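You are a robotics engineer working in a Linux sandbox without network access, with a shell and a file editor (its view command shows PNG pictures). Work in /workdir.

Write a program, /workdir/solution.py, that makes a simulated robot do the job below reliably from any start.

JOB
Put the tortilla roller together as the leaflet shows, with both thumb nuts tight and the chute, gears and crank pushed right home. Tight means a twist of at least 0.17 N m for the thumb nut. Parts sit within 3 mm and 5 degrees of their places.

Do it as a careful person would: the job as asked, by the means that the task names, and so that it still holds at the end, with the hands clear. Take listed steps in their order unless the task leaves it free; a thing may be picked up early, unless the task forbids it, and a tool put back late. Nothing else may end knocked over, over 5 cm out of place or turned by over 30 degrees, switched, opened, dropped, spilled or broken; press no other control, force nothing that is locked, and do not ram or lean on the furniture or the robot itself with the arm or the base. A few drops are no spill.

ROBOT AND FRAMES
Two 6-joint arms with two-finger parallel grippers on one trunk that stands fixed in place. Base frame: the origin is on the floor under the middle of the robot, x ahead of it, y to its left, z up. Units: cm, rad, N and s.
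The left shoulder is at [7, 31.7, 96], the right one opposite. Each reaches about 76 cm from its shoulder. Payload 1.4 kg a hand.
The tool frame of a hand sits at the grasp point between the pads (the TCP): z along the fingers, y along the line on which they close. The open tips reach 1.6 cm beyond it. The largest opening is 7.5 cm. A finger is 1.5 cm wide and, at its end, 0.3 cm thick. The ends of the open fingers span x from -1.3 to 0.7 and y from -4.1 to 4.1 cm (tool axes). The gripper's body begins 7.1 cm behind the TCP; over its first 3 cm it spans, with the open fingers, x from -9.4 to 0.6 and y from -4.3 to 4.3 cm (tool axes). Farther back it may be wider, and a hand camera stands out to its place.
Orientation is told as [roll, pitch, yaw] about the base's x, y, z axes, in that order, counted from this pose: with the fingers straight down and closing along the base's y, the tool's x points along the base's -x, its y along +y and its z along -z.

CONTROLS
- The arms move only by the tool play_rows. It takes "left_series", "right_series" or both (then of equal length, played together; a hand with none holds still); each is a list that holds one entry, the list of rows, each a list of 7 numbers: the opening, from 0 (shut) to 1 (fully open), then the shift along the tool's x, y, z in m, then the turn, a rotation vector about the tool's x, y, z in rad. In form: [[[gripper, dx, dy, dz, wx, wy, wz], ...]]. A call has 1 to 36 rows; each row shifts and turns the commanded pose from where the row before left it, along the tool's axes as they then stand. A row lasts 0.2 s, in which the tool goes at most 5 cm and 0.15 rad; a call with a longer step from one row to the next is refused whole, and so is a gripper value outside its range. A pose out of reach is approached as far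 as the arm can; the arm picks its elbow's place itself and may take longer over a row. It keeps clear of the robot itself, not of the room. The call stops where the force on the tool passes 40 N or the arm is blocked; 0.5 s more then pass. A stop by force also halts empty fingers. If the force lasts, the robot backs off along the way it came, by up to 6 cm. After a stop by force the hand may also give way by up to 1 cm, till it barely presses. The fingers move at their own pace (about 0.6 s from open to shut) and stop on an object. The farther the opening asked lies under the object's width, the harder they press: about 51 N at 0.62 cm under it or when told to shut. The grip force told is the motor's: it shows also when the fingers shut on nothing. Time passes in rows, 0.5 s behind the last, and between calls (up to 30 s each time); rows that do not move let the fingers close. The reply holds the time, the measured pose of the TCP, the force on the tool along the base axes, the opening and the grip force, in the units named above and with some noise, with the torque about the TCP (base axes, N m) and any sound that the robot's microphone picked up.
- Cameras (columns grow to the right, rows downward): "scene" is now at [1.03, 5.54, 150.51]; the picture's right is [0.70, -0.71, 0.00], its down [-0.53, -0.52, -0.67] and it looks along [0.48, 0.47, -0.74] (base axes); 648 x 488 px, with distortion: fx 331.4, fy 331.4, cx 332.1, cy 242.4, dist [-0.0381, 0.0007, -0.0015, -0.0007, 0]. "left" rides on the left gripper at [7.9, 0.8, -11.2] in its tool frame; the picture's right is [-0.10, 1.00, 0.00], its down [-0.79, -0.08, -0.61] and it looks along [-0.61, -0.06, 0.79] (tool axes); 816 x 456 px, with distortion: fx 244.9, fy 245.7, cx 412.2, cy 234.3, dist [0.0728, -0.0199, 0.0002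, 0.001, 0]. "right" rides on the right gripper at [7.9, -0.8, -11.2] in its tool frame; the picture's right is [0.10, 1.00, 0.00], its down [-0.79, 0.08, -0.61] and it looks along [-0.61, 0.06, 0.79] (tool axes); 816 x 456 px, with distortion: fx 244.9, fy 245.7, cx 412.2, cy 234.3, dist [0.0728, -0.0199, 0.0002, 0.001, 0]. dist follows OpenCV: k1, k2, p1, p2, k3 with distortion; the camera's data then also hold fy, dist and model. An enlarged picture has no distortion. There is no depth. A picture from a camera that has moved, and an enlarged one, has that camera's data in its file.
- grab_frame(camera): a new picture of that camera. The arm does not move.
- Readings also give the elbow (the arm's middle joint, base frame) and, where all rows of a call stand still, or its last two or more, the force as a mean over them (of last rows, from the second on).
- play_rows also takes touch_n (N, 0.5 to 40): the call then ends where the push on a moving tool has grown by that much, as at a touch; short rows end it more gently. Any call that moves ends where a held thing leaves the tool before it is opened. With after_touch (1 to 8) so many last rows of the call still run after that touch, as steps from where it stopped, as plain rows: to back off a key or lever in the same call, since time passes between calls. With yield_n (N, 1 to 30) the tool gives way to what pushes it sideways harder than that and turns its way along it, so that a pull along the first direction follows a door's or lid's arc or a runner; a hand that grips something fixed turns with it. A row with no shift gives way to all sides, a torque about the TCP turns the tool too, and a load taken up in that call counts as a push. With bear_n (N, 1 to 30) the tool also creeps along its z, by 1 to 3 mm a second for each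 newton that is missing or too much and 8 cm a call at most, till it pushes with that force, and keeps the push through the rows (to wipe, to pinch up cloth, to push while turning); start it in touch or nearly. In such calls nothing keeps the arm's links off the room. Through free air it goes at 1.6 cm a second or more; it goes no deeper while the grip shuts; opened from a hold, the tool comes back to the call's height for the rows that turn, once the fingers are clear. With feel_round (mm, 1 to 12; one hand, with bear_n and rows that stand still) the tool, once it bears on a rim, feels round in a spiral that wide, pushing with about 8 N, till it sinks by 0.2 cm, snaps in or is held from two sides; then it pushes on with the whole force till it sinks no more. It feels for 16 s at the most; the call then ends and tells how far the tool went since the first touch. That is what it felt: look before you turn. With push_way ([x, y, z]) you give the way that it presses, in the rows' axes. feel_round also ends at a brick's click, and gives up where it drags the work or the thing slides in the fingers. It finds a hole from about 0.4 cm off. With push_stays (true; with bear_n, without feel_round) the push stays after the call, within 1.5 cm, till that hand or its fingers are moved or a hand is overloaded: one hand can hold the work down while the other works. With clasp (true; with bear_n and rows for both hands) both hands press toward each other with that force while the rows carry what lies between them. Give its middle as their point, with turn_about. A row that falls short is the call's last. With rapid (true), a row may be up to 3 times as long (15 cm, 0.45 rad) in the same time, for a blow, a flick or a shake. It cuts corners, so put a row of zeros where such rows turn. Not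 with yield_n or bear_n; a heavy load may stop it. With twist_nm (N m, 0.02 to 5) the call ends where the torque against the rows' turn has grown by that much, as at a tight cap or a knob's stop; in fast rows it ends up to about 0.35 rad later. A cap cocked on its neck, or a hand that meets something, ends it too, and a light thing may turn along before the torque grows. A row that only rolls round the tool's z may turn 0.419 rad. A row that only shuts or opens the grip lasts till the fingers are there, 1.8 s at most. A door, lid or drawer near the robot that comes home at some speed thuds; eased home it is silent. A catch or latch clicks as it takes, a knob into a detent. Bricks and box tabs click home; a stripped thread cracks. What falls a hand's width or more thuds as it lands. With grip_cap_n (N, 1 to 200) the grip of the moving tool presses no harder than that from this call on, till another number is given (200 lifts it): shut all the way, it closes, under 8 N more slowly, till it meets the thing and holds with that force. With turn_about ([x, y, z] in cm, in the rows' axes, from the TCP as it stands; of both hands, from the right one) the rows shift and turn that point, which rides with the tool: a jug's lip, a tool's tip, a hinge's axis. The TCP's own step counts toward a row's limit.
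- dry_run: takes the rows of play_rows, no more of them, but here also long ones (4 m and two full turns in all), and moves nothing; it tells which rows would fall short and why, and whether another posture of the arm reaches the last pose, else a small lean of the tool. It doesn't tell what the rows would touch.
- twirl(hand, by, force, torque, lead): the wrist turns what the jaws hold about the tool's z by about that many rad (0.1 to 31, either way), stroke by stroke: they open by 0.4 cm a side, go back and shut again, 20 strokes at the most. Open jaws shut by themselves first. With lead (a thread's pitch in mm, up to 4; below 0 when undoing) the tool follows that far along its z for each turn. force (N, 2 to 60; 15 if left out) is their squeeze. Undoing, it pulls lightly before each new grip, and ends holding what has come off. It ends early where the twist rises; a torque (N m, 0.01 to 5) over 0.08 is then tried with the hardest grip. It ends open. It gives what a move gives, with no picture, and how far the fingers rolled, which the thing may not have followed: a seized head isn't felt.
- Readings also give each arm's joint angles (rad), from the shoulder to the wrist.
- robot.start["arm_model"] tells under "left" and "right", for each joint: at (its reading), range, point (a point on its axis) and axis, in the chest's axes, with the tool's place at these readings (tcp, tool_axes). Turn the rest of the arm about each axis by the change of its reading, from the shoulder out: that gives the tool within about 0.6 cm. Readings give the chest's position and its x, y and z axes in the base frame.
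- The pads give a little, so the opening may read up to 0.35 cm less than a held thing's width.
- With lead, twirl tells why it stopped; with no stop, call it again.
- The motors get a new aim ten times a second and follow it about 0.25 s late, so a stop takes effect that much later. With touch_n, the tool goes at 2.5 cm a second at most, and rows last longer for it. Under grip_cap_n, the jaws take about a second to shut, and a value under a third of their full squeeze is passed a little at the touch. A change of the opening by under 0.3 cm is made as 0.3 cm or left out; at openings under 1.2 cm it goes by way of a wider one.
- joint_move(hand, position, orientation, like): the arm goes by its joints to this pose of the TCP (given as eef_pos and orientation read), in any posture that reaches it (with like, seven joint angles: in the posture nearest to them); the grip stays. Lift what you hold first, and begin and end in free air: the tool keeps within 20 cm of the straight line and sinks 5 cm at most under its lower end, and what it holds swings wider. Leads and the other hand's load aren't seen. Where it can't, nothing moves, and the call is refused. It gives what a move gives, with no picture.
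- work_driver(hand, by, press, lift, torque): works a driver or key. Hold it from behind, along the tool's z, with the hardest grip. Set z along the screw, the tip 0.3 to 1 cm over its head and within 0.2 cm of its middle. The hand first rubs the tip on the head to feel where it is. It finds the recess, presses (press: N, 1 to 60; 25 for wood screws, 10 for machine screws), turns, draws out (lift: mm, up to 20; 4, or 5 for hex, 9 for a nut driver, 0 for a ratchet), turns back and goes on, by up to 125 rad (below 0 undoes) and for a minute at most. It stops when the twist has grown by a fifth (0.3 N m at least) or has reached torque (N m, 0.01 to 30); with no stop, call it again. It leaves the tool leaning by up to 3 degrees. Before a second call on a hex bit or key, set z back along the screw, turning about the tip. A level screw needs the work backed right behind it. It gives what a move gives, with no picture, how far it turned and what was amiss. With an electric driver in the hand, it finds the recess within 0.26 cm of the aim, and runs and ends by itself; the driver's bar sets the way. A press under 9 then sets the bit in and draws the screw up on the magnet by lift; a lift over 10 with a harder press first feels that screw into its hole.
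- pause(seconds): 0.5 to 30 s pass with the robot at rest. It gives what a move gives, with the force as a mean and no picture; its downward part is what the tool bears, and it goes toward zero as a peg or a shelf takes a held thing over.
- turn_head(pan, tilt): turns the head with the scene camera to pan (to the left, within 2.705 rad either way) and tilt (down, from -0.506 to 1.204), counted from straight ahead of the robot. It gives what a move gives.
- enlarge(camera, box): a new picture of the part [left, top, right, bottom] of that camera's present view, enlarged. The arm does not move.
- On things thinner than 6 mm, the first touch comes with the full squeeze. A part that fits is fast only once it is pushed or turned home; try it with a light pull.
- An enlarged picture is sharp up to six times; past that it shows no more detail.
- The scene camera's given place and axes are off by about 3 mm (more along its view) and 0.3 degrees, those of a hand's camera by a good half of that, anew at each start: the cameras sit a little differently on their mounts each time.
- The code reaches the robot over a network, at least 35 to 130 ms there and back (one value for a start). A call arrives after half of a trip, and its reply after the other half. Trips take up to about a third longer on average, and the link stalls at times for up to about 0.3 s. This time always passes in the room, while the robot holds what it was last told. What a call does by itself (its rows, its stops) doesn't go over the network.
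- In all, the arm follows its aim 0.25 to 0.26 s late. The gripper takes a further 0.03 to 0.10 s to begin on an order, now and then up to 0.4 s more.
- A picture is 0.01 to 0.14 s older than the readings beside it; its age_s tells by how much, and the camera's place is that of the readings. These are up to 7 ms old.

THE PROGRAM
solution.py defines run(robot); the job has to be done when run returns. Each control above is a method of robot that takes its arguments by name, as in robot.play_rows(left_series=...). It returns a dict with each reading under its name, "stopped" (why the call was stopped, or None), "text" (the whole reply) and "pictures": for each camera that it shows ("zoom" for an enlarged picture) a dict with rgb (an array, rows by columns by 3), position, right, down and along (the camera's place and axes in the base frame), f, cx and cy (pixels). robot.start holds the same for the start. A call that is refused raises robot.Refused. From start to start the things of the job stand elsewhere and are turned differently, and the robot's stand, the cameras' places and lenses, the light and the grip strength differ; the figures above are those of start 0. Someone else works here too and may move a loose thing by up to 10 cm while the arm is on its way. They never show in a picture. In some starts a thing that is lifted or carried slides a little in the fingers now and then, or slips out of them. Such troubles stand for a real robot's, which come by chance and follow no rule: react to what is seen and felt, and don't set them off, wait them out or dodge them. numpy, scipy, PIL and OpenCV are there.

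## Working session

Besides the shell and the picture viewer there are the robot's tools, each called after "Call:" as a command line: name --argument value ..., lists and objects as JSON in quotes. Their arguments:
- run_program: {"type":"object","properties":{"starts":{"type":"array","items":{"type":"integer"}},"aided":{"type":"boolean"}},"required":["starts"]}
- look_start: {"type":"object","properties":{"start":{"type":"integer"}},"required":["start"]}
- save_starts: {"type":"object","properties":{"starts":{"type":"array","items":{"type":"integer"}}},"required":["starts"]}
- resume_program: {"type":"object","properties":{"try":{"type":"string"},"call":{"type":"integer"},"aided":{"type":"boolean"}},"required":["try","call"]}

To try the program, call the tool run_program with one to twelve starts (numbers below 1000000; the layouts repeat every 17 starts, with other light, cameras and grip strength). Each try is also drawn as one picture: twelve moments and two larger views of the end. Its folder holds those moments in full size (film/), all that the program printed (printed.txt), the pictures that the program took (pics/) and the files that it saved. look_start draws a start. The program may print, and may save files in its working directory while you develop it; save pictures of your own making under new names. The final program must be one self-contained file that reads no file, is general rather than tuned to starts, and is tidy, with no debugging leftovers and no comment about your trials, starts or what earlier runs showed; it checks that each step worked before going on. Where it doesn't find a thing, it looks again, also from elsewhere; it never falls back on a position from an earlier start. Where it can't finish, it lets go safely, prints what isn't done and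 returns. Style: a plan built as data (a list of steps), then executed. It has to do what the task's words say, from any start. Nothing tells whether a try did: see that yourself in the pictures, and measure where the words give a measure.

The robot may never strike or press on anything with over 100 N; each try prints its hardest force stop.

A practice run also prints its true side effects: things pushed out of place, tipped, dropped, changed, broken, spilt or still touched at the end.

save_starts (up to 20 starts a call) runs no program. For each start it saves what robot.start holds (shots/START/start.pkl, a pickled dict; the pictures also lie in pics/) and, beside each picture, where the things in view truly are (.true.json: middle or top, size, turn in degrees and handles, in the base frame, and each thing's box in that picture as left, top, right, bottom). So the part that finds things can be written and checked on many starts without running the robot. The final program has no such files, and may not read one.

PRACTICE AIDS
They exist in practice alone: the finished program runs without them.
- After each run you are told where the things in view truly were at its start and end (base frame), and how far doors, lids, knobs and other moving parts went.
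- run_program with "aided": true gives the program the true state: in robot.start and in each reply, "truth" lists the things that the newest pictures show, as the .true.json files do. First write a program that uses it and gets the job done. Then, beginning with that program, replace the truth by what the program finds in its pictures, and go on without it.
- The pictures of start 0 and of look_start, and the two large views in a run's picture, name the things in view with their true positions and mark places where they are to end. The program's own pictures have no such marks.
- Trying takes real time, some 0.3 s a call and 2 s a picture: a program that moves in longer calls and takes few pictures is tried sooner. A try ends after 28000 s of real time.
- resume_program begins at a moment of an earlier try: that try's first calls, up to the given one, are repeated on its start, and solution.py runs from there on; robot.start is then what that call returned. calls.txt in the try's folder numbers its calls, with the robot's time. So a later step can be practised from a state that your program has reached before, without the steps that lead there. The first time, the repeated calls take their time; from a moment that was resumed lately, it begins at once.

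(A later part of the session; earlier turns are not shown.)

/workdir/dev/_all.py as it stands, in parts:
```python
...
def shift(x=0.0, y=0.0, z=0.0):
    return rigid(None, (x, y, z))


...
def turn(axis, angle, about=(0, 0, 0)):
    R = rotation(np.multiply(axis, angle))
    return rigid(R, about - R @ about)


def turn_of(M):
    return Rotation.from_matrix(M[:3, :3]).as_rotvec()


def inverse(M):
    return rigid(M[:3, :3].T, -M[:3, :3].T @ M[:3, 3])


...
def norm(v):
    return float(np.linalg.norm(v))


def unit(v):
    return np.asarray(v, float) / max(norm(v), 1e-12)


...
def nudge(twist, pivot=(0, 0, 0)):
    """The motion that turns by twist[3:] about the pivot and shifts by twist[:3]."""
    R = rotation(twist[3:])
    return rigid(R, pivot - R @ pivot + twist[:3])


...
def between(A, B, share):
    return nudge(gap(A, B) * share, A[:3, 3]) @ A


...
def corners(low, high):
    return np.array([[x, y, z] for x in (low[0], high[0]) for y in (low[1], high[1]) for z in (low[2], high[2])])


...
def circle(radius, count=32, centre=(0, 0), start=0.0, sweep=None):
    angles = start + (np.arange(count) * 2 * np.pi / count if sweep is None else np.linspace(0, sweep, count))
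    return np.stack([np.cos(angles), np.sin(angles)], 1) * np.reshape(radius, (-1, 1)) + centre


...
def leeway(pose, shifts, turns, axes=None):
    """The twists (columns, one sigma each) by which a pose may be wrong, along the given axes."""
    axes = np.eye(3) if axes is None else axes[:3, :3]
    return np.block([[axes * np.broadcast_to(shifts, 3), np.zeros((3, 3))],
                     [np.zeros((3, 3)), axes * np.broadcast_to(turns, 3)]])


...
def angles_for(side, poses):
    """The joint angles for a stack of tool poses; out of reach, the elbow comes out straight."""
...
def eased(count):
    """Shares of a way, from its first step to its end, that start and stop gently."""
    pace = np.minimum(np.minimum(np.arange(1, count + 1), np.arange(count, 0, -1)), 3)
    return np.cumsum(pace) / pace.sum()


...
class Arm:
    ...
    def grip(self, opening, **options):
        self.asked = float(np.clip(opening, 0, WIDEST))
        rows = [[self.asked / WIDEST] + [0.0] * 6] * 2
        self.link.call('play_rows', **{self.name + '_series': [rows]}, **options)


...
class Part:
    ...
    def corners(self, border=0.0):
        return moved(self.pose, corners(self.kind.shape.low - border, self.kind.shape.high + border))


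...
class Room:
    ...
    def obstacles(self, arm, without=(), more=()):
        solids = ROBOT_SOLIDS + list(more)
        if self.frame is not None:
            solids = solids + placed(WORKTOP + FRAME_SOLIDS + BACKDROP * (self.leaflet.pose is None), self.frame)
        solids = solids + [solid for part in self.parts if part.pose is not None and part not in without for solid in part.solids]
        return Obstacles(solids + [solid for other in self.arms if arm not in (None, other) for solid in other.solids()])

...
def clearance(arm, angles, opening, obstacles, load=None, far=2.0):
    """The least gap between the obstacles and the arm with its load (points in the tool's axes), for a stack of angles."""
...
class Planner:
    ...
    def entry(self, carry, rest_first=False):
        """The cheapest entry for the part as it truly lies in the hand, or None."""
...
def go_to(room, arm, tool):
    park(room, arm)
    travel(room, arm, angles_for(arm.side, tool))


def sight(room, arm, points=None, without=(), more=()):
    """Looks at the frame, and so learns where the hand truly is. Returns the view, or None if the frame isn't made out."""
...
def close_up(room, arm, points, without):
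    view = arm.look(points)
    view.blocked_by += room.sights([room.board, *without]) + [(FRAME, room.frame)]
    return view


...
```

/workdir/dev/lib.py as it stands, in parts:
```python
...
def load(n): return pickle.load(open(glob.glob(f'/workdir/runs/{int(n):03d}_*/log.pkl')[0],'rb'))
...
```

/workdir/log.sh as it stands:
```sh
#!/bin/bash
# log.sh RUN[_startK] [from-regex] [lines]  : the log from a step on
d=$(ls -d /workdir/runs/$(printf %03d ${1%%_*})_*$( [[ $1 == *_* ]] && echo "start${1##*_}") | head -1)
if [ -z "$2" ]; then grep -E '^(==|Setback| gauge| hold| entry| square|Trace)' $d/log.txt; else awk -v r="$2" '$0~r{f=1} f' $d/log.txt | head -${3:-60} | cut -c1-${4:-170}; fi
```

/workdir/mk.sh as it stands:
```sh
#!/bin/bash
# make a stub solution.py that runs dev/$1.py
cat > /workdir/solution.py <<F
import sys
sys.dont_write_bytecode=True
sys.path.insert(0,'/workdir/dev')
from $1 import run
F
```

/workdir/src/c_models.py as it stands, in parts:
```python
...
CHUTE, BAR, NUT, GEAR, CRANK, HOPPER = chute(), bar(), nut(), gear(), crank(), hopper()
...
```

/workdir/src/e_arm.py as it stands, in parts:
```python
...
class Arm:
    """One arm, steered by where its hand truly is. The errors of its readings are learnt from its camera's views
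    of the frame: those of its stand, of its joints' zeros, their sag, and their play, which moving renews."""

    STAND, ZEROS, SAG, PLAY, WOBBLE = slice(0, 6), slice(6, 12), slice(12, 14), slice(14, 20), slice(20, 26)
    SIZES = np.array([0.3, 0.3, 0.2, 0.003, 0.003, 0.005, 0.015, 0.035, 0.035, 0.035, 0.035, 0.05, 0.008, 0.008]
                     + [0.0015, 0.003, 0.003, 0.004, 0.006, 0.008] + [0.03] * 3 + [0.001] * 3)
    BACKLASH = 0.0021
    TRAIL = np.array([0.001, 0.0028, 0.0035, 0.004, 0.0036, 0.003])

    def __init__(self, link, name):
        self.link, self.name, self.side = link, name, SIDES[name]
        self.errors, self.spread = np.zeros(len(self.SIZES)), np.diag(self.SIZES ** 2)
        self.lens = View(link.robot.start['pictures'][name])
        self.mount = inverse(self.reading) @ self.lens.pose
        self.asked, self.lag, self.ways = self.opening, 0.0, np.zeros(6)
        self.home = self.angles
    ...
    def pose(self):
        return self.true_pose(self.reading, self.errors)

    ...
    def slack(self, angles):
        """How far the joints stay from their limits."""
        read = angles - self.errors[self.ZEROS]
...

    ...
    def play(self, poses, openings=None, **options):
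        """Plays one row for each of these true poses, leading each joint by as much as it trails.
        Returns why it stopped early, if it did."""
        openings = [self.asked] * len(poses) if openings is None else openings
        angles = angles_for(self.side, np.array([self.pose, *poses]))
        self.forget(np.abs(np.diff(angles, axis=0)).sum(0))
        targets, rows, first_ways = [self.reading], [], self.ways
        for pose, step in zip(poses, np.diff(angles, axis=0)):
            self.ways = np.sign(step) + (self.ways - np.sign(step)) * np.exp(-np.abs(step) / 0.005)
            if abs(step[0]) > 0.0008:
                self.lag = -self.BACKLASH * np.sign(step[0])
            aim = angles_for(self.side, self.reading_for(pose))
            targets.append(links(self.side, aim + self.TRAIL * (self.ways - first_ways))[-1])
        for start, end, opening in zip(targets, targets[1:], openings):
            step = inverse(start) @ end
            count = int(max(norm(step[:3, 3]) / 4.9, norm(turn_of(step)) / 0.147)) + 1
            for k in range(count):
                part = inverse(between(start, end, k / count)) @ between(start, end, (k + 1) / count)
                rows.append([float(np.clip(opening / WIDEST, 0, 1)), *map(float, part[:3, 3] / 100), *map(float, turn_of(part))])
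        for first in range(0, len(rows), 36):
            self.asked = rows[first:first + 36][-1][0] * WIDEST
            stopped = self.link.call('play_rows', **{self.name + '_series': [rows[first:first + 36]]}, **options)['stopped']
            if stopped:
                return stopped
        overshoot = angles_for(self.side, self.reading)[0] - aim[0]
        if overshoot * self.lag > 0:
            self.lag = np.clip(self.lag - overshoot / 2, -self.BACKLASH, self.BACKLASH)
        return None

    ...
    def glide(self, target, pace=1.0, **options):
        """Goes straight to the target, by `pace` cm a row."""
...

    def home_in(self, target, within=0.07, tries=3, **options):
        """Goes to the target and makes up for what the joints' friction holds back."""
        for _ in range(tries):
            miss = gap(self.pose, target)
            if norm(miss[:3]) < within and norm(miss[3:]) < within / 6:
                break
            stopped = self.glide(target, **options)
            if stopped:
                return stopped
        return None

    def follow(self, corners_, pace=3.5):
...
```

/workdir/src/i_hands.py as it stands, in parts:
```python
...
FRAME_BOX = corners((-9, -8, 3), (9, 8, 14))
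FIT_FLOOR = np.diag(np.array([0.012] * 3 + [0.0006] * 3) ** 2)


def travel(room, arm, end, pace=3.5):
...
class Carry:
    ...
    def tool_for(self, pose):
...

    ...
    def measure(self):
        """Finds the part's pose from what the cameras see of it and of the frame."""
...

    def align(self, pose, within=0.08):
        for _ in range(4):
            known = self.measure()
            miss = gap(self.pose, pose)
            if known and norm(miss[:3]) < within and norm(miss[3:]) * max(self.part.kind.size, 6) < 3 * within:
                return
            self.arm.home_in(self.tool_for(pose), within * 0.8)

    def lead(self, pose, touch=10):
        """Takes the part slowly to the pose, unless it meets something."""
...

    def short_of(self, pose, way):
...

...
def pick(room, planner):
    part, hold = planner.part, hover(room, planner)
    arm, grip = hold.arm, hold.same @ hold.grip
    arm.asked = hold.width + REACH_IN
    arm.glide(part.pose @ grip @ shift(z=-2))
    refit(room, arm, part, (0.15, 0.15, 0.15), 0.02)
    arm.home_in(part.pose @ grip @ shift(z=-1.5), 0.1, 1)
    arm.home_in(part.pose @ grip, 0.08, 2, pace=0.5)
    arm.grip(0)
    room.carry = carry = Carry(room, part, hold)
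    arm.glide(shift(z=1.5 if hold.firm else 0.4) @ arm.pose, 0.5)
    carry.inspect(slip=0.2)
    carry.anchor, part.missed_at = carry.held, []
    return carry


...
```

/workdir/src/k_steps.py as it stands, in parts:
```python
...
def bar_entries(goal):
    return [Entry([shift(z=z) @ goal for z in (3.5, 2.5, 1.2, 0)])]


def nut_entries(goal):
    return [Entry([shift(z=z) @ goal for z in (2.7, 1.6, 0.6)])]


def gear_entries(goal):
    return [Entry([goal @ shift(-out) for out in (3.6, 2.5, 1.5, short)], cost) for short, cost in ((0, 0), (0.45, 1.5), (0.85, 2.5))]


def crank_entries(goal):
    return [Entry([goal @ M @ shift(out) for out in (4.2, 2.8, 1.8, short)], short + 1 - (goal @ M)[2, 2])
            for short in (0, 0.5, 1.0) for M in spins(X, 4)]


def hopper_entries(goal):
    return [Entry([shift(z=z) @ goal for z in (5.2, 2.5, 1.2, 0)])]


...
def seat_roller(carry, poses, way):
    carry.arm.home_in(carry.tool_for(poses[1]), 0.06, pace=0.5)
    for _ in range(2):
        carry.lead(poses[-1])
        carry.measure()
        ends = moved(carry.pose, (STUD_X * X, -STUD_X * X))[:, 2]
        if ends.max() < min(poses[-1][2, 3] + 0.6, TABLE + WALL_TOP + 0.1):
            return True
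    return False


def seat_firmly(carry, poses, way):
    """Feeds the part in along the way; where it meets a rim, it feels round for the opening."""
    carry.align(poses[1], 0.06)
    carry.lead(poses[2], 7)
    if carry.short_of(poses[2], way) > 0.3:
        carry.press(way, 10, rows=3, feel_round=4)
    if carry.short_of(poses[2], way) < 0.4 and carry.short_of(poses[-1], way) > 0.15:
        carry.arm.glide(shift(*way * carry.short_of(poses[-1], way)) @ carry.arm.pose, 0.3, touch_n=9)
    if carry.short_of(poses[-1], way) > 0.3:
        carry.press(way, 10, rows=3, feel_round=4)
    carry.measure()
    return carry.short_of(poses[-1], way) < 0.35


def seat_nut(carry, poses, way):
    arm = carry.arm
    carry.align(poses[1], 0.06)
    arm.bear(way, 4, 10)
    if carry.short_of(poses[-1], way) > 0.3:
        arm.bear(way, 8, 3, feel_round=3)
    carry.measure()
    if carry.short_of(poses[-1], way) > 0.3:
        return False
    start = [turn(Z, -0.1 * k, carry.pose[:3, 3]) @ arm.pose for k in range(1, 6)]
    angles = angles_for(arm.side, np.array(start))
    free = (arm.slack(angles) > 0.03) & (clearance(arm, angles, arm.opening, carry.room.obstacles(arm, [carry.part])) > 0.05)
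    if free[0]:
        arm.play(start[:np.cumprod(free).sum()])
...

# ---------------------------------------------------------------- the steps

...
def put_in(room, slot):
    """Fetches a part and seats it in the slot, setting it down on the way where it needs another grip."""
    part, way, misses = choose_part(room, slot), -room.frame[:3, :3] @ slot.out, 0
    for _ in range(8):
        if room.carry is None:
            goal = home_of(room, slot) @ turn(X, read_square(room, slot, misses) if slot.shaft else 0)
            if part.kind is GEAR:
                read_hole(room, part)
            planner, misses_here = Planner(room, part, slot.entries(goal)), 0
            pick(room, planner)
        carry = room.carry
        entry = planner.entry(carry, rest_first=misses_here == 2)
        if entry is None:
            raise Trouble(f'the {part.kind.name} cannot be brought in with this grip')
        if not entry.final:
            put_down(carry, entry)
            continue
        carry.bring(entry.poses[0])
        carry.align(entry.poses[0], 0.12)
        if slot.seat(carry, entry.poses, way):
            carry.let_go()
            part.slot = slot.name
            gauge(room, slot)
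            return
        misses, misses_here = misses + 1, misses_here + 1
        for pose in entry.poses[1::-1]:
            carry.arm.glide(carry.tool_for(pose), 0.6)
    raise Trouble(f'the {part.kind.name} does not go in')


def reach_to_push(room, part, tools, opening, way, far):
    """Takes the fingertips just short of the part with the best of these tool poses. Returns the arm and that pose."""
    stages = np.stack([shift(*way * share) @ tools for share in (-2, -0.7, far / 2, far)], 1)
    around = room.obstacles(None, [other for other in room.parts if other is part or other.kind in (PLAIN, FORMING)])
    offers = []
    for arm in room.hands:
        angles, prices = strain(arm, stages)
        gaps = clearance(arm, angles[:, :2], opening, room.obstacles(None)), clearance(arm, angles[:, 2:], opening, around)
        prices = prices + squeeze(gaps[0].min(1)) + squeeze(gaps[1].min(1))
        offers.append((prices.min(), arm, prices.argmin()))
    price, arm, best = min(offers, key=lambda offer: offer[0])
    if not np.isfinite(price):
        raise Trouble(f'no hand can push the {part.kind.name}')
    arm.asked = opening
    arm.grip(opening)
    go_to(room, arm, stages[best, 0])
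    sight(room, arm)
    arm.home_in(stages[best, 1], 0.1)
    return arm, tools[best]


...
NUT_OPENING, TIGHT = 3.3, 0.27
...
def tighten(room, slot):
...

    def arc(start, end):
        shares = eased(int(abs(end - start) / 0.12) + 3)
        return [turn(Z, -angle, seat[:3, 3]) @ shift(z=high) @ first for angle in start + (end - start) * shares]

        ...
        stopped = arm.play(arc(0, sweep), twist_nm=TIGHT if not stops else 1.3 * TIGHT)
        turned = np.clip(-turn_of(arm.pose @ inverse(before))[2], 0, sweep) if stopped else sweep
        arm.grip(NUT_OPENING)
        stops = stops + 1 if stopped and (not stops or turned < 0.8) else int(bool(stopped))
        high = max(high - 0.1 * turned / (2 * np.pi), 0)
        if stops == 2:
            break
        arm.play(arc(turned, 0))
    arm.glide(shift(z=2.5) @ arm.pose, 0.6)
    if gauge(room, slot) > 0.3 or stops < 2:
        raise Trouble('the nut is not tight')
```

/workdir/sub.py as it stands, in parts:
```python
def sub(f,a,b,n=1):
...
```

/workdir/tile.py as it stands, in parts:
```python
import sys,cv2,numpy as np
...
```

View /workdir/start0/pics/000_scene.png

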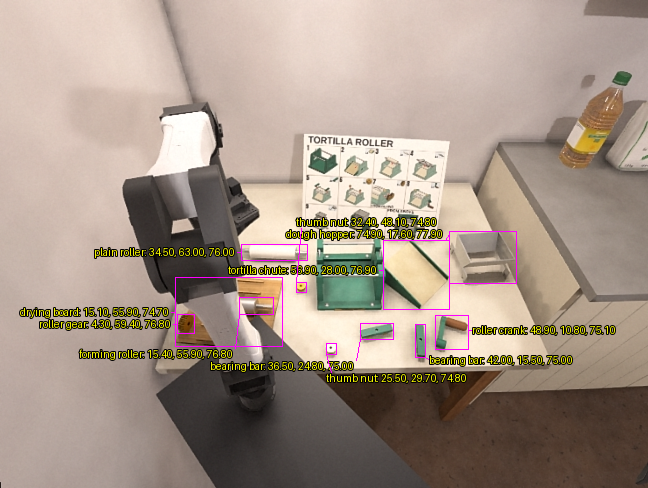

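```bash
cd /workdir/dev; cat lib.py | head -50; cat > t19.py <<'E'
from run import *
np.set_printoptions(precision=2,suppress=True,linewidth=170)
for k in (1,4):
    log=pickle.load(open(f'/workdir/runs/029_start{k}/log.pkl','rb'))
    for i,side in enumerate((1,-1)):
        print('start',k,'side',side)
        tags=np.array([t for t,_ in log]); qc=np.array([angles_for(side,r[i][0]) for _,r in log]); qr=np.array([angles_for(side,r[i][1]) for _,r in log])
        e=(qr-qc)*1e3; pe=np.array([r[i][1][:3,3]-r[i][0][:3,3] for _,r in log])
        for t in 'AB':
            m=tags==t; print(t,'pos err mean',pe[m].mean(0),'sd',pe[m].std(0),' joint mean',e[m].mean(0),'sd',e[m].std(0), 'lag1',[round(np.corrcoef(pe[m][1:,a],pe[m][:-1,a])[0,1],1) for a in range(3)])
        for t in 'CE':
            m=np.flatnonzero(tags==t)
            for s in (0,1): print(t,s,'pos',pe[m[s::2]].mean(0),'sd',pe[m[s::2]].std(0),' joint',e[m[s::2]].mean(0),'sd',e[m[s::2]].std(0))
        m=np.flatnonzero(tags=='D'); d=np.sign(qc[m]-qc[m-1])
        out=[]
        for j in range(6):
            A=np.column_stack([np.ones(len(m)),d[:,j]]); c=np.linalg.lstsq(A,e[m,j],rcond=None)[0]; out.append((c[0],c[1],(e[m,j]-A@c).std()))
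        print('D mean/trail/resid\n',np.array(out).T)
E
python t19.py
```

```text
import glob,sys,os
_src=''.join(open(f).read() for f in sorted(glob.glob('/workdir/src/[a-z]_*.py')))
exec(compile(_src,'/workdir/dev/_all.py','exec'))
open('/workdir/dev/_all.py','w').write(_src)
import pickle,time
sys.path.insert(0,'/workdir')
from tile import tile
def load(n): return pickle.load(open(glob.glob(f'/workdir/runs/{int(n):03d}_*/log.pkl')[0],'rb'))
np.set_printoptions(precision=3,suppress=True,linewidth=170)
def draw(view,things,s=1,txt='',im=None,most=3000):
    if im is None:
        im=(255*(view.rgb[:,:,::-1]/255.)**0.8).astype(np.uint8)
        im=cv2.resize(im,None,fx=s,fy=s,interpolation=cv2.INTER_CUBIC)
    for sh,P in things:
        o=Outline(sh,P,view,most)
        if len(o.points)==0: continue
        o.search(3); _,sure=o.pull(np.zeros(len(o.points)),0.8)
        for p,u in zip(o.pixels,sure):
            cv2.circle(im,tuple(np.round(((p+.5)*s-.5)*8).astype(int)),4,(255,0,0) if u>.5 else (0,0,255),-1,cv2.LINE_AA,3)
    cv2.putText(im,txt,(5,18),0,.55,(255,0,255),2)
    return im
def show(ims,cols=2,w=None,name='v'): tile(ims,f'/workdir/pics/{name}.png',cols,w)
def ortho(view,P,origin,u,v,ur,vr,s=50):
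    us=np.arange(ur[0],ur[1],1/s); vs=np.arange(vr[1],vr[0],-1/s)
    pts=np.array(origin)+us[None,:,None]*np.array(u)+vs[:,None,None]*np.array(v)
    im=cv2.remap(view.rgb[:,:,::-1],np.float32(view.project(moved(P,pts))),None,cv2.INTER_CUBIC)
    im=np.clip((im.astype(float)-20)*1.25,0,255).astype(np.uint8)
    for a in range(int(np.ceil(ur[0])),int(ur[1])+1):
        cv2.putText(im,str(a),(int((a-ur[0])*s)-5,12),0,.4,(255,0,255),1)
        for b in range(int(np.ceil(vr[0])),int(vr[1])+1): cv2.circle(im,(int((a-ur[0])*s),int((vr[1]-b)*s)),2,(0,0,255),-1)
    for b in range(int(np.ceil(vr[0])),int(vr[1])+1): cv2.putText(im,str(b),(2,int((vr[1]-b)*s)+4),0,.4,(255,0,255),1)
    return im
start 1 side 1
A pos err mean [ 0.   -0.01 -0.11] sd [0.   0.   0.01]  joint mean [ 0.03  1.06  2.89 -3.84  1.13  1.68] sd [0.01 0.13 0.36 0.28 0.01 0.01] lag1 [np.float64(0.6), np.float64(nan), np.float64(0.8)]
B pos err mean [-0.05 -0.08 -0.13] sd [0.06 0.04 0.04]  joint mean [-1.51  0.42  4.35 -3.25  0.16 -0.13] sd [0.83 2.14 2.45 1.59 0.88 0.54] lag1 [np.float64(0.6), np.float64(0.6), np.float64(0.3)]
C 0 pos [-0.05 -0.11 -0.28] sd [0.06 0.02 0.05]  joint [ -1.87   0.86  10.12 -10.62   1.17   0.13] sd [0.53 1.48 2.82 1.47 0.91 0.96]
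C 1 pos [-0.04 -0.09 -0.1 ] sd [0.03 0.03 0.05]  joint [-1.6  -0.65  5.03 -4.28  1.21  0.14] sd [0.81 1.21 1.72 1.95 0.62 0.57]
E 0 pos [-0.05 -0.11 -0.28] sd [0.04 0.03 0.03]  joint [ -1.72   0.61  10.81 -11.25   1.96  -0.03] sd [0.59 1.38 2.59 1.52 0.4  0.59]
E 1 pos [-0.11 -0.12 -0.1 ] sd [0.03 0.05 0.07]  joint [-1.68 -3.22  8.25 -4.85  1.98 -0.  ] sd [1.04 1.5  2.17 2.71 0.47 0.69]
D mean/trail/resid
 [[ -3.82  -1.72  10.36 -10.1   -2.12   0.56]
 [ -0.5   -1.89  -0.68  -2.53  -3.17  -2.17]
 [  1.81   2.15   3.32   3.24   3.19   2.26]]
start 1 side -1
A pos err mean [ 0.06 -0.01 -0.04] sd [0.   0.   0.01]  joint mean [-0.11  2.29 -1.41 -1.13 -0.09 -0.08] sd [0.03 0.49 0.83 0.98 0.07 0.02] lag1 [np.float64(0.6), np.float64(nan), np.float64(0.7)]
B pos err mean [ 0.02 -0.06  0.  ] sd [0.03 0.04 0.02]  joint mean [-1.3   0.68 -0.8  -0.25 -0.2  -0.23] sd [0.83 0.93 1.47 1.55 0.48 0.61] lag1 [np.float64(0.0), np.float64(0.3), np.float64(-0.3)]
C 0 pos [ 0.03 -0.09 -0.21] sd [0.04 0.04 0.04]  joint [ -2.2    1.83   6.84 -10.61  -0.78  -1.49] sd [1.18 1.7  2.13 1.57 1.15 0.51]
C 1 pos [-0.01 -0.1  -0.01] sd [0.05 0.04 0.04]  joint [-2.25 -1.29  2.88 -3.56 -0.41 -1.32] sd [1.08 1.81 2.48 1.54 1.34 0.58]
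E 0 pos [ 0.02 -0.12 -0.22] sd [0.05 0.04 0.05]  joint [ -2.89   2.23   6.91 -10.77  -0.6   -1.05] sd [1.21 1.32 3.48 2.55 1.04 0.66]
E 1 pos [-0.   -0.11  0.01] sd [0.05 0.04 0.06]  joint [-2.32 -1.04  1.74 -2.38  0.03 -0.85] sd [1.18 1.57 2.1  1.55 1.1  0.83]
D mean/trail/resid
 [[-3.27  3.01 -0.76 -1.03 -3.17 -3.17]
 [-0.78 -1.41 -0.87 -2.37 -2.9  -2.8 ]
 [ 1.86  1.94  3.57  3.37  2.56  2.74]]
start 4 side 1
A pos err mean [-0.06 -0.01 -0.05] sd [0.01 0.   0.01]  joint mean [-0.07 -1.86  4.36 -2.58  0.47  1.59] sd [0.21 0.22 0.41 0.48 0.59 0.19] lag1 [np.float64(0.6), np.float64(nan), np.float64(0.8)]
B pos err mean [-0.07  0.07 -0.03] sd [0.05 0.05 0.04]  joint mean [ 1.58 -1.76  3.51 -1.42  0.21  1.84] sd [1.21 1.08 2.03 1.4  0.49 0.75] lag1 [np.float64(0.2), np.float64(0.8), np.float64(0.0)]
C 0 pos [-0.    0.1  -0.14] sd [0.04 0.03 0.03]  joint [ 2.33  0.18  6.18 -8.27  1.18  2.85] sd [0.58 1.31 2.52 1.56 0.41 0.61]
C 1 pos [-0.07  0.1   0.  ] sd [0.04 0.03 0.03]  joint [ 2.59 -3.34  5.   -3.32  1.17  2.87] sd [0.74 1.29 1.74 1.49 0.28 0.48]
E 0 pos [ 0.03  0.08 -0.12] sd [0.05 0.04 0.03]  joint [ 1.96  1.16  3.92 -6.83  1.01  2.62] sd [1.01 1.73 3.19 1.63 0.53 0.76]
E 1 pos [-0.05  0.1   0.03] sd [0.02 0.06 0.02]  joint [ 2.41 -1.97  1.47  0.27  1.13  3.08] sd [1.22 1.5  1.92 1.43 0.23 0.32]
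D mean/trail/resid
 [[ 3.63 -1.91  6.59 -5.64  4.92  6.88]
 [-0.95 -1.37 -0.21 -2.45 -3.44 -2.15]
 [ 1.45  2.08  2.84  2.88  2.1   2.06]]
start 4 side -1
A pos err mean [-0.04 -0.06 -0.06] sd [0.01 0.   0.01]  joint mean [-1.55 -0.03  2.15 -1.07 -0.5  -0.93] sd [0.1  0.61 0.95 1.29 0.43 0.44] lag1 [np.float64(0.7), np.float64(nan), np.float64(0.7)]
B pos err mean [-0.05 -0.03 -0.03] sd [0.03 0.03 0.03]  joint mean [-0.96 -0.7   1.55  0.38 -1.02 -1.18] sd [0.67 1.09 1.64 1.49 0.8  0.77] lag1 [np.float64(0.1), np.float64(0.1), np.float64(0.0)]
C 0 pos [-0.06 -0.02 -0.21] sd [0.04 0.05 0.04]  joint [-1.04  0.23  8.38 -8.45 -1.75 -1.49] sd [1.47 1.09 2.26 1.58 1.3  1.1 ]
C 1 pos [-0.1  -0.03 -0.02] sd [0.04 0.03 0.03]  joint [-1.7  -3.17  4.86 -1.48 -2.37 -2.04] sd [0.83 1.29 2.09 1.34 0.45 0.67]
E 0 pos [-0.05 -0.08 -0.2 ] sd [0.05 0.04 0.04]  joint [-2.62  0.25  8.06 -8.41 -2.53 -2.71] sd [1.25 1.43 2.85 1.65 1.17 0.9 ]
E 1 pos [-0.09 -0.07 -0.04] sd [0.05 0.05 0.04]  joint [-2.62 -2.41  4.71 -2.02 -3.12 -3.15] sd [1.22 1.72 2.52 1.51 0.34 0.5 ]
D mean/trail/resid
 [[-1.18 -1.31  5.67 -4.71 -0.73 -1.98]
 [-0.82 -1.43 -0.42 -3.06 -2.32 -2.57]
 [ 1.27  2.69  4.75  4.09  2.55  2.27]]
numpy/lib/_function_base_impl.py:3065: RuntimeWarning: invalid value encountered in divide
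  c /= stddev[:, None]
```

```bash
cd /workdir; ./log.sh 25 | grep -E '^==|Setback' | cut -c1-120; ./log.sh 27 | grep -E '^==|Setback'| cut -c1-120; tail -1 runs/027*/log.txt; ./log.sh 27 'tighten the left' 50
```

```text
== find the frame (call 0, t=0, real 0)
== find the parts (call 5, t=8, real 7)
== learn where the hands truly are (call 12, t=8, real 24)
== set the chute on the base (call 31, t=58, real 57)
== push the chute home (call 70, t=102, real 102)
== lay the plain roller in the rear slots (call 81, t=125, real 119)
== lay the forming roller in the front slots (call 112, t=164, real 155)
== put a bearing bar on the left wall (call 152, t=208, real 202)
== put a bearing bar on the right wall (call 191, t=269, real 268)
Setback at "put a bearing bar on the right wall": the bar does not go in.
== end (call 311, t=423, real 409)
== put a bearing bar on the right wall (call 191, t=269, real 0)
== start a thumb nut on the left stud (call 265, t=358, real 99)
== tighten the left thumb nut (call 354, t=488, real 265)
== start a thumb nut on the right stud (call 444, t=742, real 472)
Setback at "start a thumb nut on the right stud": the nut is not in its place.
== end (call 493, t=809, real 551)
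{'play_rows': 460, 'n_play_rows': 226, 'enlarge': 72, 'n_enlarge': 77, 'grab_frame': 1, 'n_grab_frame': 1} cpu 21
== tighten the left thumb nut (call 354, t=488, real 265)
   fit#105 frame m=0.76 w=0.72 n=525 d=[-0.02  0.37 -0.19] [ 1.1  0.  -0.3] 0.1s
   fit#106 nut m=0.50 w=0.35 n=441 d=[-0.17 -0.19  0.11] [ 1.1 -0.5 -0. ] 0.1s
  grip 2.29
  grip 2.27
  grip 2.21
  grip 2.27
   fit#107 frame m=0.74 w=0.72 n=585 d=[-0.08  0.16 -0.16] [ 1.  -0.2 -0.5] 0.1s
   fit#108 nut m=0.59 w=0.49 n=405 d=[-0.14 -0.1  -0.1 ] [ 1.  -0.6  0. ] 0.1s
  grip 2.29
  grip 2.23
  grip 2.25
  grip 2.29
   fit#109 frame m=0.75 w=0.72 n=598 d=[-0.01  0.11 -0.02] [ 0.8 -0.3 -0.4] 0.1s
   fit#110 nut m=0.60 w=0.51 n=408 d=[-0.12 -0.1  -0.03] [ 1.  -0.6 -0. ] 0.1s
  grip 2.25
  grip 2.23
  grip 2.29
  grip 2.27
   fit#111 frame m=0.75 w=0.71 n=591 d=[-0.08  0.08 -0.12] [ 0.8 -0.1 -0.5] 0.1s
   fit#112 nut m=0.59 w=0.45 n=407 d=[-0.13 -0.1   0.  ] [ 1.1 -0.6  0. ] 0.1s
  grip 2.23
  grip 2.29
   call435 left {'twist_nm': 0.27} p=[53.78, 16.01, 88.49] f=[0.3, 0.1, -0.1] tq=[0.09, -0.11, -0.1] o=2.27 g=53.4 stopped in row 15 (left hand): the torque grew by the a
  grip 2.25
   call440 left {'twist_nm': 0.35100000000000003} p=[54.07, 15.13, 88.36] f=[-4.4, 2.1, 0.5] tq=[0.09, 0.12, -0.12] o=2.25 g=53.3 stopped in row 4 (left hand): the torque
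   fit#113 frame m=0.78 w=0.71 n=504 d=[-0.01 -0.   -0.  ] [-0. -0. -0.] 0.1s
   fit#114 nut m=0.76 w=0.68 n=105 d=[-0.06  0.1  -0.05] [ 0.1 -0.6 -0. ] 0.0s
   fit#115 nut m=0.76 w=0.67 n=105 d=[-0.05  0.1   0.08] [ 0.2 -0.6 -0. ] 0.0s
   fit#116 nut m=0.76 w=0.68 n=105 d=[-0.09  0.09 -0.32] [ 0.2 -0.6 -0. ] 0.0s
   fit#117 nut m=0.76 w=0.68 n=105 d=[-0.12  0.07 -0.73] [ 0.2 -0.7 -0. ] 0.0s
   fit#118 nut m=0.50 w=0.42 n=106 d=[-0.02  0.07 -0.22] [-0.  0. -0.] 0.0s
   fit#119 nut m=0.50 w=0.42 n=106 d=[-0.05  0.06 -0.62] [-0. -0. -0.] 0.0s
 gauge left stud 0.17
== start a thumb nut on the right stud (call 444, t=742, real 472)
 hold nut right cost=1.2 w=2.3 p=[  6.8 -16.5   1.9] z=[-0.64  0.02 -0.77] y=[-0.03 -1.   -0.  ]
   fit#120 frame m=0.67 w=0.62 n=341 d=[ 0.02  0.14 -0.01] [0.8 0.5 0. ] 0.1s
   fit#121 nut m=0.68 w=0.64 n=358 d=[-0.06 -0.31  0.14] [1.2 0.2 5.1] 0.1s
 hold nut right cost=2.4 w=2.3 p=[  7.1 -16.5   2. ] z=[-0.66 -0.04 -0.75] y=[ 0.06 -1.    0.  ]
   fit#122 nut m=0.66 w=0.65 n=413 d=[-0.05  0.17 -0.11] [ 0.1  0.3 -1.1] 0.1s
  grip 2.29
   fit#123 nut m=0.65 w=0.65 n=459 d=[0.02 0.01 0.1 ] [-0.2 -0.3 -0.4] 0.1s
 entry final=True cost=0.0 p=[ 7.9 -0.8 14.7] z=[-0.18  0.62 -0.76] y=[-0.96 -0.27  0.01]
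   fit#124 frame m=0.77 w=0.74 n=469 d=[ 0.   -0.04 -0.1 ] [-0.1 -0.3  0.1] 0.1s
   fit#125 nut m=0.81 w=0.79 n=174 d=[ 0.01  0.02 -0.02] [ 0.4  0.1 -0.4] 0.0s
  at [ 7.76  0.14 15.05] [  0.2   0.5 104.5] True
   fit#126 frame m=0.78 w=0.76 n=456 d=[0.01 0.06 0.13] [ 0.2 -0.2  0. ] 0.1s
   fit#127 nut m=0.82 w=0.80 n=173 d=[ 0.01  0.03 -0.03] [ 0.5  0.1 -0.5] 0.0s
  at [ 7.75 -0.21 14.57] [ -0.3   0.6 105.3] True
   fit#128 frame m=0.74 w=0.69 n=479 d=[-0.03 -0.06 -0.13] [-0.  -0.1  0. ] 0.1s
```

```bash
cd /workdir; ls runs/027_start4 | head -30; sed -n '354,400p' runs/027_start4/calls.txt | cut -c1-200
```

```text
calls.txt
end.png
film
film.png
fits
log.txt
pics
printed.txt
snap_269.0.pkl
snap_358.4.pkl
snap_488.4.pkl
snap_742.2.pkl
snap_809.2.pkl
solution.py
354 488.5 s enlarge
355 492.7 s play_rows
356 492.8 s enlarge
357 493.1 s enlarge
358 494.8 s play_rows
359 495.7 s play_rows
360 496.9 s play_rows
361 505.2 s play_rows
362 506.9 s play_rows
363 512.7 s play_rows
364 513.6 s play_rows
365 514.8 s play_rows
366 520.7 s play_rows
367 522.3 s play_rows
368 528.3 s play_rows
369 529.1 s play_rows
370 530.4 s play_rows
371 536.3 s play_rows
372 538.0 s play_rows
373 543.9 s play_rows
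374 544.7 s play_rows
375 545.9 s play_rows
376 553.8 s play_rows
377 555.5 s play_rows
378 561.3 s play_rows
379 561.5 s enlarge
380 561.8 s enlarge
381 562.7 s play_rows
382 563.6 s play_rows
383 564.8 s play_rows
384 572.7 s play_rows
385 574.7 s play_rows
386 580.6 s play_rows
387 581.4 s play_rows
388 582.7 s play_rows
389 590.1 s play_rows
390 591.4 s play_rows
391 597.2 s play_rows
392 598.1 s play_rows
393 599.3 s play_rows
394 607.6 s play_rows
395 609.2 s play_rows
396 615.1 s play_rows
397 616.1 s play_rows
398 617.4 s play_rows
399 626.4 s play_rows
400 628.1 s play_rows
```

```bash
cd /workdir; cat sub.py; cat > /tmp/e.py <<'E'
from sub import sub
sub('src/e_arm.py',"TRAIL = np.array([0.001, 0.0028, 0.0035, 0.004, 0.0036, 0.003])","TRAIL = np.array([0.0008, 0.0015, 0.0015, 0.003, 0.003, 0.0026])")
sub('src/e_arm.py',"""    def home_in(self, target, within=0.07, tries=3, **options):
        \"\"\"Goes to the target and makes up for what the joints' friction holds back.\"\"\"
        for _ in range(tries):
            miss = gap(self.pose, target)
            if norm(miss[:3]) < within and norm(miss[3:]) < within / 6:
                break
            stopped = self.glide(target, **options)
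            if stopped:
                return stopped
        return None
""","""    def home_in(self, target, within=0.15, tries=2, **options):
        \"\"\"Goes to the target and makes up for what the joints' friction holds back.\"\"\"
        for _ in range(tries):
            miss = gap(self.pose, target)
            if (norm(miss[:3]) < within and norm(miss[3:]) < within / 6) or self.glide(target, **options):
                return
""")
sub('src/e_arm.py',"""            count = int(max(norm(step[:3, 3]) / 4.9, norm(turn_of(step)) / 0.147)) + 1
""","""            count = int(max(norm(step[:3, 3]) / 4.9, norm(turn_of(step)) / 0.147) / (3 if options.get('rapid') else 1)) + 1
""")
sub('src/i_hands.py',"""    def align(self, pose, within=0.08):
        for _ in range(4):
            known = self.measure()
            miss = gap(self.pose, pose)
            if known and norm(miss[:3]) < within and norm(miss[3:]) * max(self.part.kind.size, 6) < 3 * within:
                return
            self.arm.home_in(self.tool_for(pose), within * 0.8)
""","""    def align(self, pose, within):
        for _ in range(3):
            known = self.measure()
            miss = gap(self.pose, pose)
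            if known and norm(miss[:3]) < within and norm(miss[3:]) * max(self.part.kind.size, 6) < 3 * within:
                return
            self.arm.glide(self.tool_for(pose))

    def offer(self, near, inside):
        \"\"\"Offers the part to its opening, each time a little elsewhere, till it has gone in. Tells whether it has.\"\"\"
        way = unit((inside - near)[:3, 3])
        across = np.linalg.svd(way[None])[2][1:]
        for offset, twist in OFFERS:
            aside = nudge(np.append(offset @ across, way * twist * (self.part.kind in (GEAR, CRANK))), near[:3, 3])
            self.arm.play([self.tool_for(shift(*-way * back) @ aside @ near) for back in (0.5, 0.5, 0.25, 0.05)])
            self.measure()
            self.arm.play([self.tool_for(aside @ between(near, inside, share)) for share in (0, 0.05, 0.15, 0.3, 0.5, 0.75, 1)])
            self.measure()
            miss = gap(inside, self.pose)
            if miss[:3] @ way > -0.3 and norm(across @ miss[:3]) < 0.3 and norm(across @ miss[3:]) < 0.12:
                return True
            self.arm.glide(shift(*-way * (0.4 + norm((inside - near)[:3, 3]))) @ self.arm.pose)
        return False
""")
sub('src/i_hands.py',"""FIT_FLOOR = np.diag(np.array([0.012] * 3 + [0.0006] * 3) ** 2)
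""","""FIT_FLOOR = np.diag(np.array([0.012] * 3 + [0.0006] * 3) ** 2)
OFFERS = list(zip(np.vstack([np.zeros((2, 2)), circle(0.13, 5), circle(0.24, 5, start=0.6)]), itertools.cycle((0, 0, 0.08, -0.08))))
""")
sub('src/i_hands.py',"""    arm.home_in(part.pose @ grip @ shift(z=-1.5), 0.1, 1)
    arm.home_in(part.pose @ grip, 0.08, 2, pace=0.5)
""","""    arm.play([part.pose @ grip @ shift(z=z) for z in (-1.8, -1.6, -1.2, -0.7, -0.25, 0)])
    arm.home_in(part.pose @ grip, 0.12, 1)
""")
sub('src/k_steps.py',"for z in (3.5, 2.5, 1.2, 0)])]","for z in (3.5, 2.5, 1.5, 0)])]")
sub('src/k_steps.py',"for z in (2.7, 1.6, 0.6)])]","for z in (2.5, 1.5, 0.6)])]")
sub('src/k_steps.py',"for out in (3.6, 2.5, 1.5, short)]","for out in (3.4, 2.35, 1.35, short)]")
sub('src/k_steps.py',"for out in (4.2, 2.8, 1.8, short)]","for out in (3.8, 2.65, 1.65, short)]")
sub('src/k_steps.py',"for z in (5.2, 2.5, 1.2, 0)])]","for z in (4.5, 1.6, 0.5, 0)])]")
sub('src/k_steps.py',"carry.arm.home_in(carry.tool_for(poses[1]), 0.06, pace=0.5)","carry.arm.home_in(carry.tool_for(poses[1]), 0.1, pace=0.5)")
s=open('src/k_steps.py').read()
a=s.index('def seat_firmly'); b=s.index('# ---------------------------------------------------------------- the steps')
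s=s[:a]+'''def seat_firmly(carry, poses, way):
    """Offers the part to its opening and feeds it on along the way, with a wiggle where it catches."""
    if not carry.offer(poses[1], poses[2]):
        return False
    for wiggle in (0, 0.06, -0.06):
        end = shift(*way * 0.1) @ turn(way, wiggle, poses[-1][:3, 3]) @ poses[-1]
        carry.lead(end, 9)
        carry.measure()
        if carry.short_of(poses[-1], way) < 0.3:
            return True
    return False


def seat_nut(carry, poses, way):
    """Sets the nut on the tip of its stud and gives it a first turn, pressing lightly."""
    arm = carry.arm
    if not carry.offer(poses[1], poses[2]):
        return False
    start = [turn(Z, -0.1 * k, carry.pose[:3, 3]) @ shift(z=-0.03 * min(k, 4)) @ arm.pose for k in range(1, 9)]
    angles = angles_for(arm.side, np.array(start))
    free = (arm.slack(angles) > 0.03) & (clearance(arm, angles, arm.opening, carry.room.obstacles(arm, [carry.part])) > 0.05)
    if free[0]:
        arm.play(start[:np.cumprod(free).sum()])
    return True


'''+s[b:]
open('src/k_steps.py','w').write(s)
sub('src/k_steps.py',"carry.align(entry.poses[0], 0.12)","carry.align(entry.poses[0], 0.25)")
sub('src/k_steps.py',"arm.home_in(stages[best, 1], 0.1)","arm.home_in(stages[best, 1])")
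E
python /tmp/e.py; echo '{"setbacks":0,"verb":0,"until":10,"exec":"for s in (REAR,FRONT): room.part_in(s).pose=home_of(room,s)"}' > dev/opt.json; ./mk.sh full; grep -n "hopper\|HOPPER" -i src/c_models.py | head
```

```text
def sub(f,a,b,n=1):
    f=f if f.startswith('/') else '/workdir/'+f
    s=open(f).read(); assert s.count(a)>=1,(f,a); open(f,'w').write(s.replace(a,b) if n==0 else s.replace(a,b,n))
157:def hopper():
166:    return Kind('hopper', 'pale', shape, [solid for M in spins(Z, 2) for solid in placed(half, M)], ways, [UPRIGHT], spins(Z, 2))
185:CHUTE, BAR, NUT, GEAR, CRANK, HOPPER = chute(), bar(), nut(), gear(), crank(), hopper()
```

```bash
cd /workdir; cat > /tmp/e.py <<'E'
from sub import sub
sub('src/k_steps.py',"for z in (4.5, 1.6, 0.5, 0)])]","for z in (4.5, 2.5, 1.4, 0)])]")
s=open('src/k_steps.py').read()
a=s.index('    def arc(start, end):'); b=s.index("    arm.glide(shift(z=2.5) @ arm.pose, 0.6)")
s=s[:a]+'''    def stroke_(start, end, opening, pace, **options):
        angles = start + (end - start) * np.array([0, 0, *eased(int(abs(end - start) / pace) + 3)])
        poses = [turn(Z, -angle, seat[:3, 3]) @ shift(z=high) @ first for angle in angles]
        return arm.play(poses, [opening] * len(poses), rapid=True, **options)

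    arm.asked = NUT_OPENING
    go_to(room, arm, shift(z=high + 2.5) @ first)
    for count in range(int(11 * 2 * np.pi / sweep)):
        if count % 5 == 0:
            sight(room, arm)
            view = close_up(room, arm, nut.corners(1.0), [nut])
            fit = Fit(NUT.shape, shift(z=high) @ seat, [view], leeway(seat, (0.03, 0.03, 0.2), 0.003))
            if fit.match < 0.4:
                break
            high = np.clip((high + fit.pose[2, 3] - seat[2, 3]) / 2, 0, 1)
        nut.pose = shift(z=high) @ seat
        arm.home_in(shift(z=high) @ first, 0.2)
        before = arm.pose
        stopped = stroke_(0, sweep, 0, 0.12 if stops else 0.25, twist_nm=1.3 * TIGHT if stops else TIGHT)
        turned = np.clip(-turn_of(arm.pose @ inverse(before))[2], 0, sweep) if stopped else sweep
        stops = stops + 1 if stopped and (not stops or turned < 0.8) else int(bool(stopped))
        high = max(high - 0.1 * turned / (2 * np.pi), 0)
        if stops == 2 or abs(arm.opening - 2.2) > 0.5:
            break
        stroke_(turned, 0, NUT_OPENING, 0.3)
    arm.grip(NUT_OPENING)
'''+s[b:]
open('src/k_steps.py','w').write(s)
E
python /tmp/e.py; echo '{"setbacks":0,"verb":1,"until":11,"exec":"for s in (REAR,FRONT): room.part_in(s).pose=home_of(room,s)"}' > dev/opt.json
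```

```text
(no output)
```

Call:
resume_program --try "027_start4" --call 265 --aided true

```text
start 4: the program ran to its end; ended at 381 s after 15 calls; force stops 0; side effects: none; picture: runs/030_start4/film.png
truly, at the start (base frame, cm): tortilla chute middle [57.0, -10.9, 76.9], turned -78.0 degrees; plain roller middle [60.1, 36.4, 76.8], turned -77.0 degrees; forming roller middle [53.2, 34.3, 76.8], turned -77.0 degrees; bearing bar middle [35.6, 17.8, 75.0], turned -171.0 degrees; bearing bar middle [37.9, -11.1, 75.0], turned 47.0 degrees; roller gear middle [44.2, 52.5, 76.1], turned -1.0 degrees; roller gear middle [45.5, 34.9, 76.8], turned 70.0 degrees; roller crank middle [40.3, -20.3, 75.1], turned -81.0 degrees; dough hopper middle [62.4, -29.6, 77.9], turned 179.0 degrees; thumb nut middle [37.2, 6.4, 74.8], turned -78.0 degrees; thumb nut middle [38.1, 2.0, 74.8], turned -18.0 degrees; drying board middle [52.9, 34.5, 74.7], turned -77.0 degrees
truly, at the end (base frame, cm): tortilla chute middle [53.3, 7.9, 78.1], turned -90.0 degrees; plain roller middle [56.6, 8.2, 83.5], turned -90.0 degrees; forming roller middle [52.4, 7.8, 83.5], turned -90.0 degrees; bearing bar middle [54.5, 15.8, 85.2], turned -92.0 degrees; bearing bar middle [54.5, 0.2, 85.2], turned 89.0 degrees; roller gear middle [44.2, 52.5, 76.1], turned -1.0 degrees; roller gear middle [45.5, 34.9, 76.8], turned 70.0 degrees; roller crank middle [40.3, -20.3, 75.1], turned -81.0 degrees; dough hopper middle [62.4, -29.6, 77.9], turned 179.0 degrees; thumb nut middle [38.7, 6.5, 74.8], turned -80.0 degrees; thumb nut middle [38.1, 2.0, 74.8], turned -18.0 degrees; drying board middle [52.9, 34.5, 74.7], turned -77.0 degrees
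time 358.6 /workdir/runs/027_start4/snap_358.4.pkl
resumed from /workdir/runs/027_start4/snap_358.4.pkl
Setback at "start a thumb nut on the left stud": the left arm was stopped: stopped in row 5 (left hand): the held thing left the tool; the commanded pose is now the measured one.
== end (call 275, t=373, real 111)
undone 2
```

```bash
cd /workdir; ./log.sh 30 'start a thumb' 170 150 | grep -v 'fit#.* frame'
```

```text
== start a thumb nut on the left stud (call 265, t=359, real 94)
 hold nut left cost=1.1 w=2.3 p=[  1.7 -17.8   2.1] z=[-0.1   0.41 -0.91] y=[-0.97 -0.23 -0.  ]
   call266 left {} p=[34.68, 5.55, 79.56] f=[-0.7, 1.1, 0.2] tq=[0.02, 0.02, -0.04] o=5.33 g=0.1  
   fit#2 nut m=0.62 w=0.46 n=357 d=[-0.39  0.01  0.44] [ 0.6 -1.9 -6.6] 0.1s
   fit#3 nut m=0.62 w=0.45 n=355 d=[-0.4   0.01  0.45] [ 0.1 -2.  14.6] 0.1s
 hold nut left cost=2.5 w=2.3 p=[  1.6 -18.3   2.5] z=[-0.06  0.45 -0.89] y=[-0.99 -0.12  0.  ]
   call269 left {} p=[35.34, 5.96, 78.28] f=[0.3, -1.4, 0.2] tq=[0.0, -0.01, 0.03] o=3.53 g=0.0  
   fit#4 nut m=0.56 w=0.44 n=408 d=[-0.03  0.   -0.04] [-0.3 -0.1  5. ] 0.1s
   fit#5 nut m=0.57 w=0.45 n=408 d=[-0.03 -0.   -0.04] [-0.2 -0.1  5.9] 0.1s
   call271 left {} p=[36.14, 5.95, 76.38] f=[-1.4, 0.1, -0.3] tq=[0.01, 0.01, 0.05] o=3.53 g=0.1  
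   call272 left {} p=[36.14, 5.96, 76.32] f=[0.0, 0.8, -0.2] tq=[0.03, 0.0, 0.04] o=2.23 g=53.0  
  grip 2.23
   call273 left {} p=[36.08, 6.08, 77.72] f=[-0.5, -0.2, -1.9] tq=[-0.04, 0.0, 0.05] o=2.23 g=52.7  
   fit#6 nut m=0.67 w=0.66 n=401 d=[ 0.1   0.04 -0.09] [ 0.3  0.2 -0.1] 0.1s
 entry final=True cost=0.0 p=[-7.9 -0.6 15.1] z=[ 0.11  0.41 -0.91] y=[-0.97  0.26 -0.01]
   call275 left {} p=[41.05, 6.11, 83.73] f=[-0.9, 0.0, -0.2] tq=[0.0, 0.01, -0.02] o=0.0 g=38.9 stopped in row 5 (left hand): the held thing left the
Setback at "start a thumb nut on the left stud": the left arm was stopped: stopped in row 5 (left hand): the held thing left the tool; the commanded p
== end (call 275, t=373, real 111)
  let go [  1.55 -12.78   7.61] [ 0.4  0.7 96.6]
   call276 left {} p=[41.05, 6.1, 83.73] f=[0.6, -0.1, 0.6] tq=[-0.01, 0.02, -0.01] o=3.01 g=0.1  
   call277 left {} p=[39.59, 5.91, 86.46] f=[1.7, -0.4, 0.8] tq=[0.0, 0.04, -0.03] o=3.01 g=0.0  
   call278 left {} p=[24.69, 42.8, 103.25] f=[2.1, 1.4, 2.4] tq=[0.04, 0.02, -0.01] o=3.01 g=0.2  
{'play_rows': 16, 'n_play_rows': 9, 'enlarge': 4, 'n_enlarge': 5, 'grab_frame': 1, 'n_grab_frame': 1} cpu 3
```

```bash
cd /workdir; cat fits.sh; ./fits.sh 30 2 600 2 4 5 6; cat runs/030_start4/calls.txt | tail -16
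```

```text
#!/bin/bash
# fits.sh RUN cols width idx...
d=$(ls -d /workdir/runs/$(printf %03d $1)_*); c=$2; w=$3; shift 3; f=""
for i in "$@"; do if [[ $i =~ ^[0-9]+$ ]]; then f="$f $d/fits/$(printf %03d $i).jpg"; else f="$f $d/$i"; fi; done
python /workdir/tile.py /workdir/pics/v.png $c $w $f
265 358.6 s enlarge
266 363.8 s play_rows
267 364.0 s enlarge
268 364.1 s enlarge
269 365.6 s play_rows
270 365.7 s enlarge
271 367.8 s play_rows
272 369.0 s play_rows
273 370.7 s play_rows
274 370.8 s enlarge
275 373.0 s play_rows
276 374.2 s play_rows
277 376.5 s play_rows
278 380.4 s play_rows
279 380.5 s grab_frame
280 380.6 s enlarge
```

View /workdir/pics/v.png

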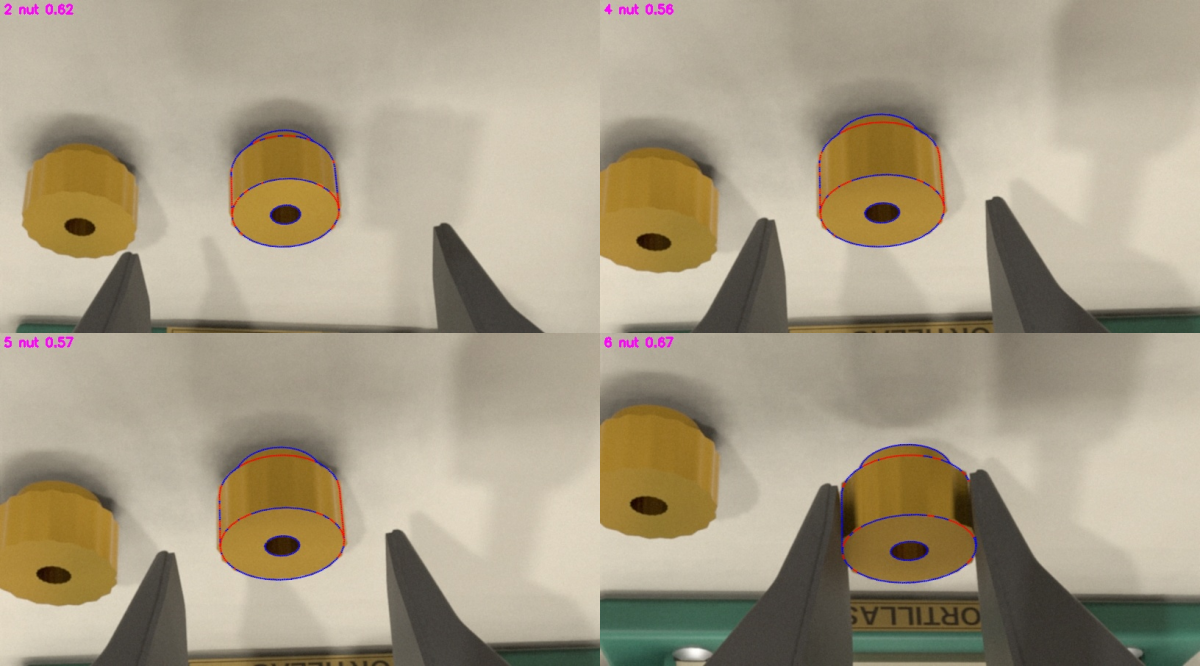

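```bash
cd /workdir; echo '{"setbacks":2,"verb":1,"until":11,"exec":"for s in (REAR,FRONT): room.part_in(s).pose=home_of(room,s)"}' > dev/opt.json
```

```text
(no output)
```

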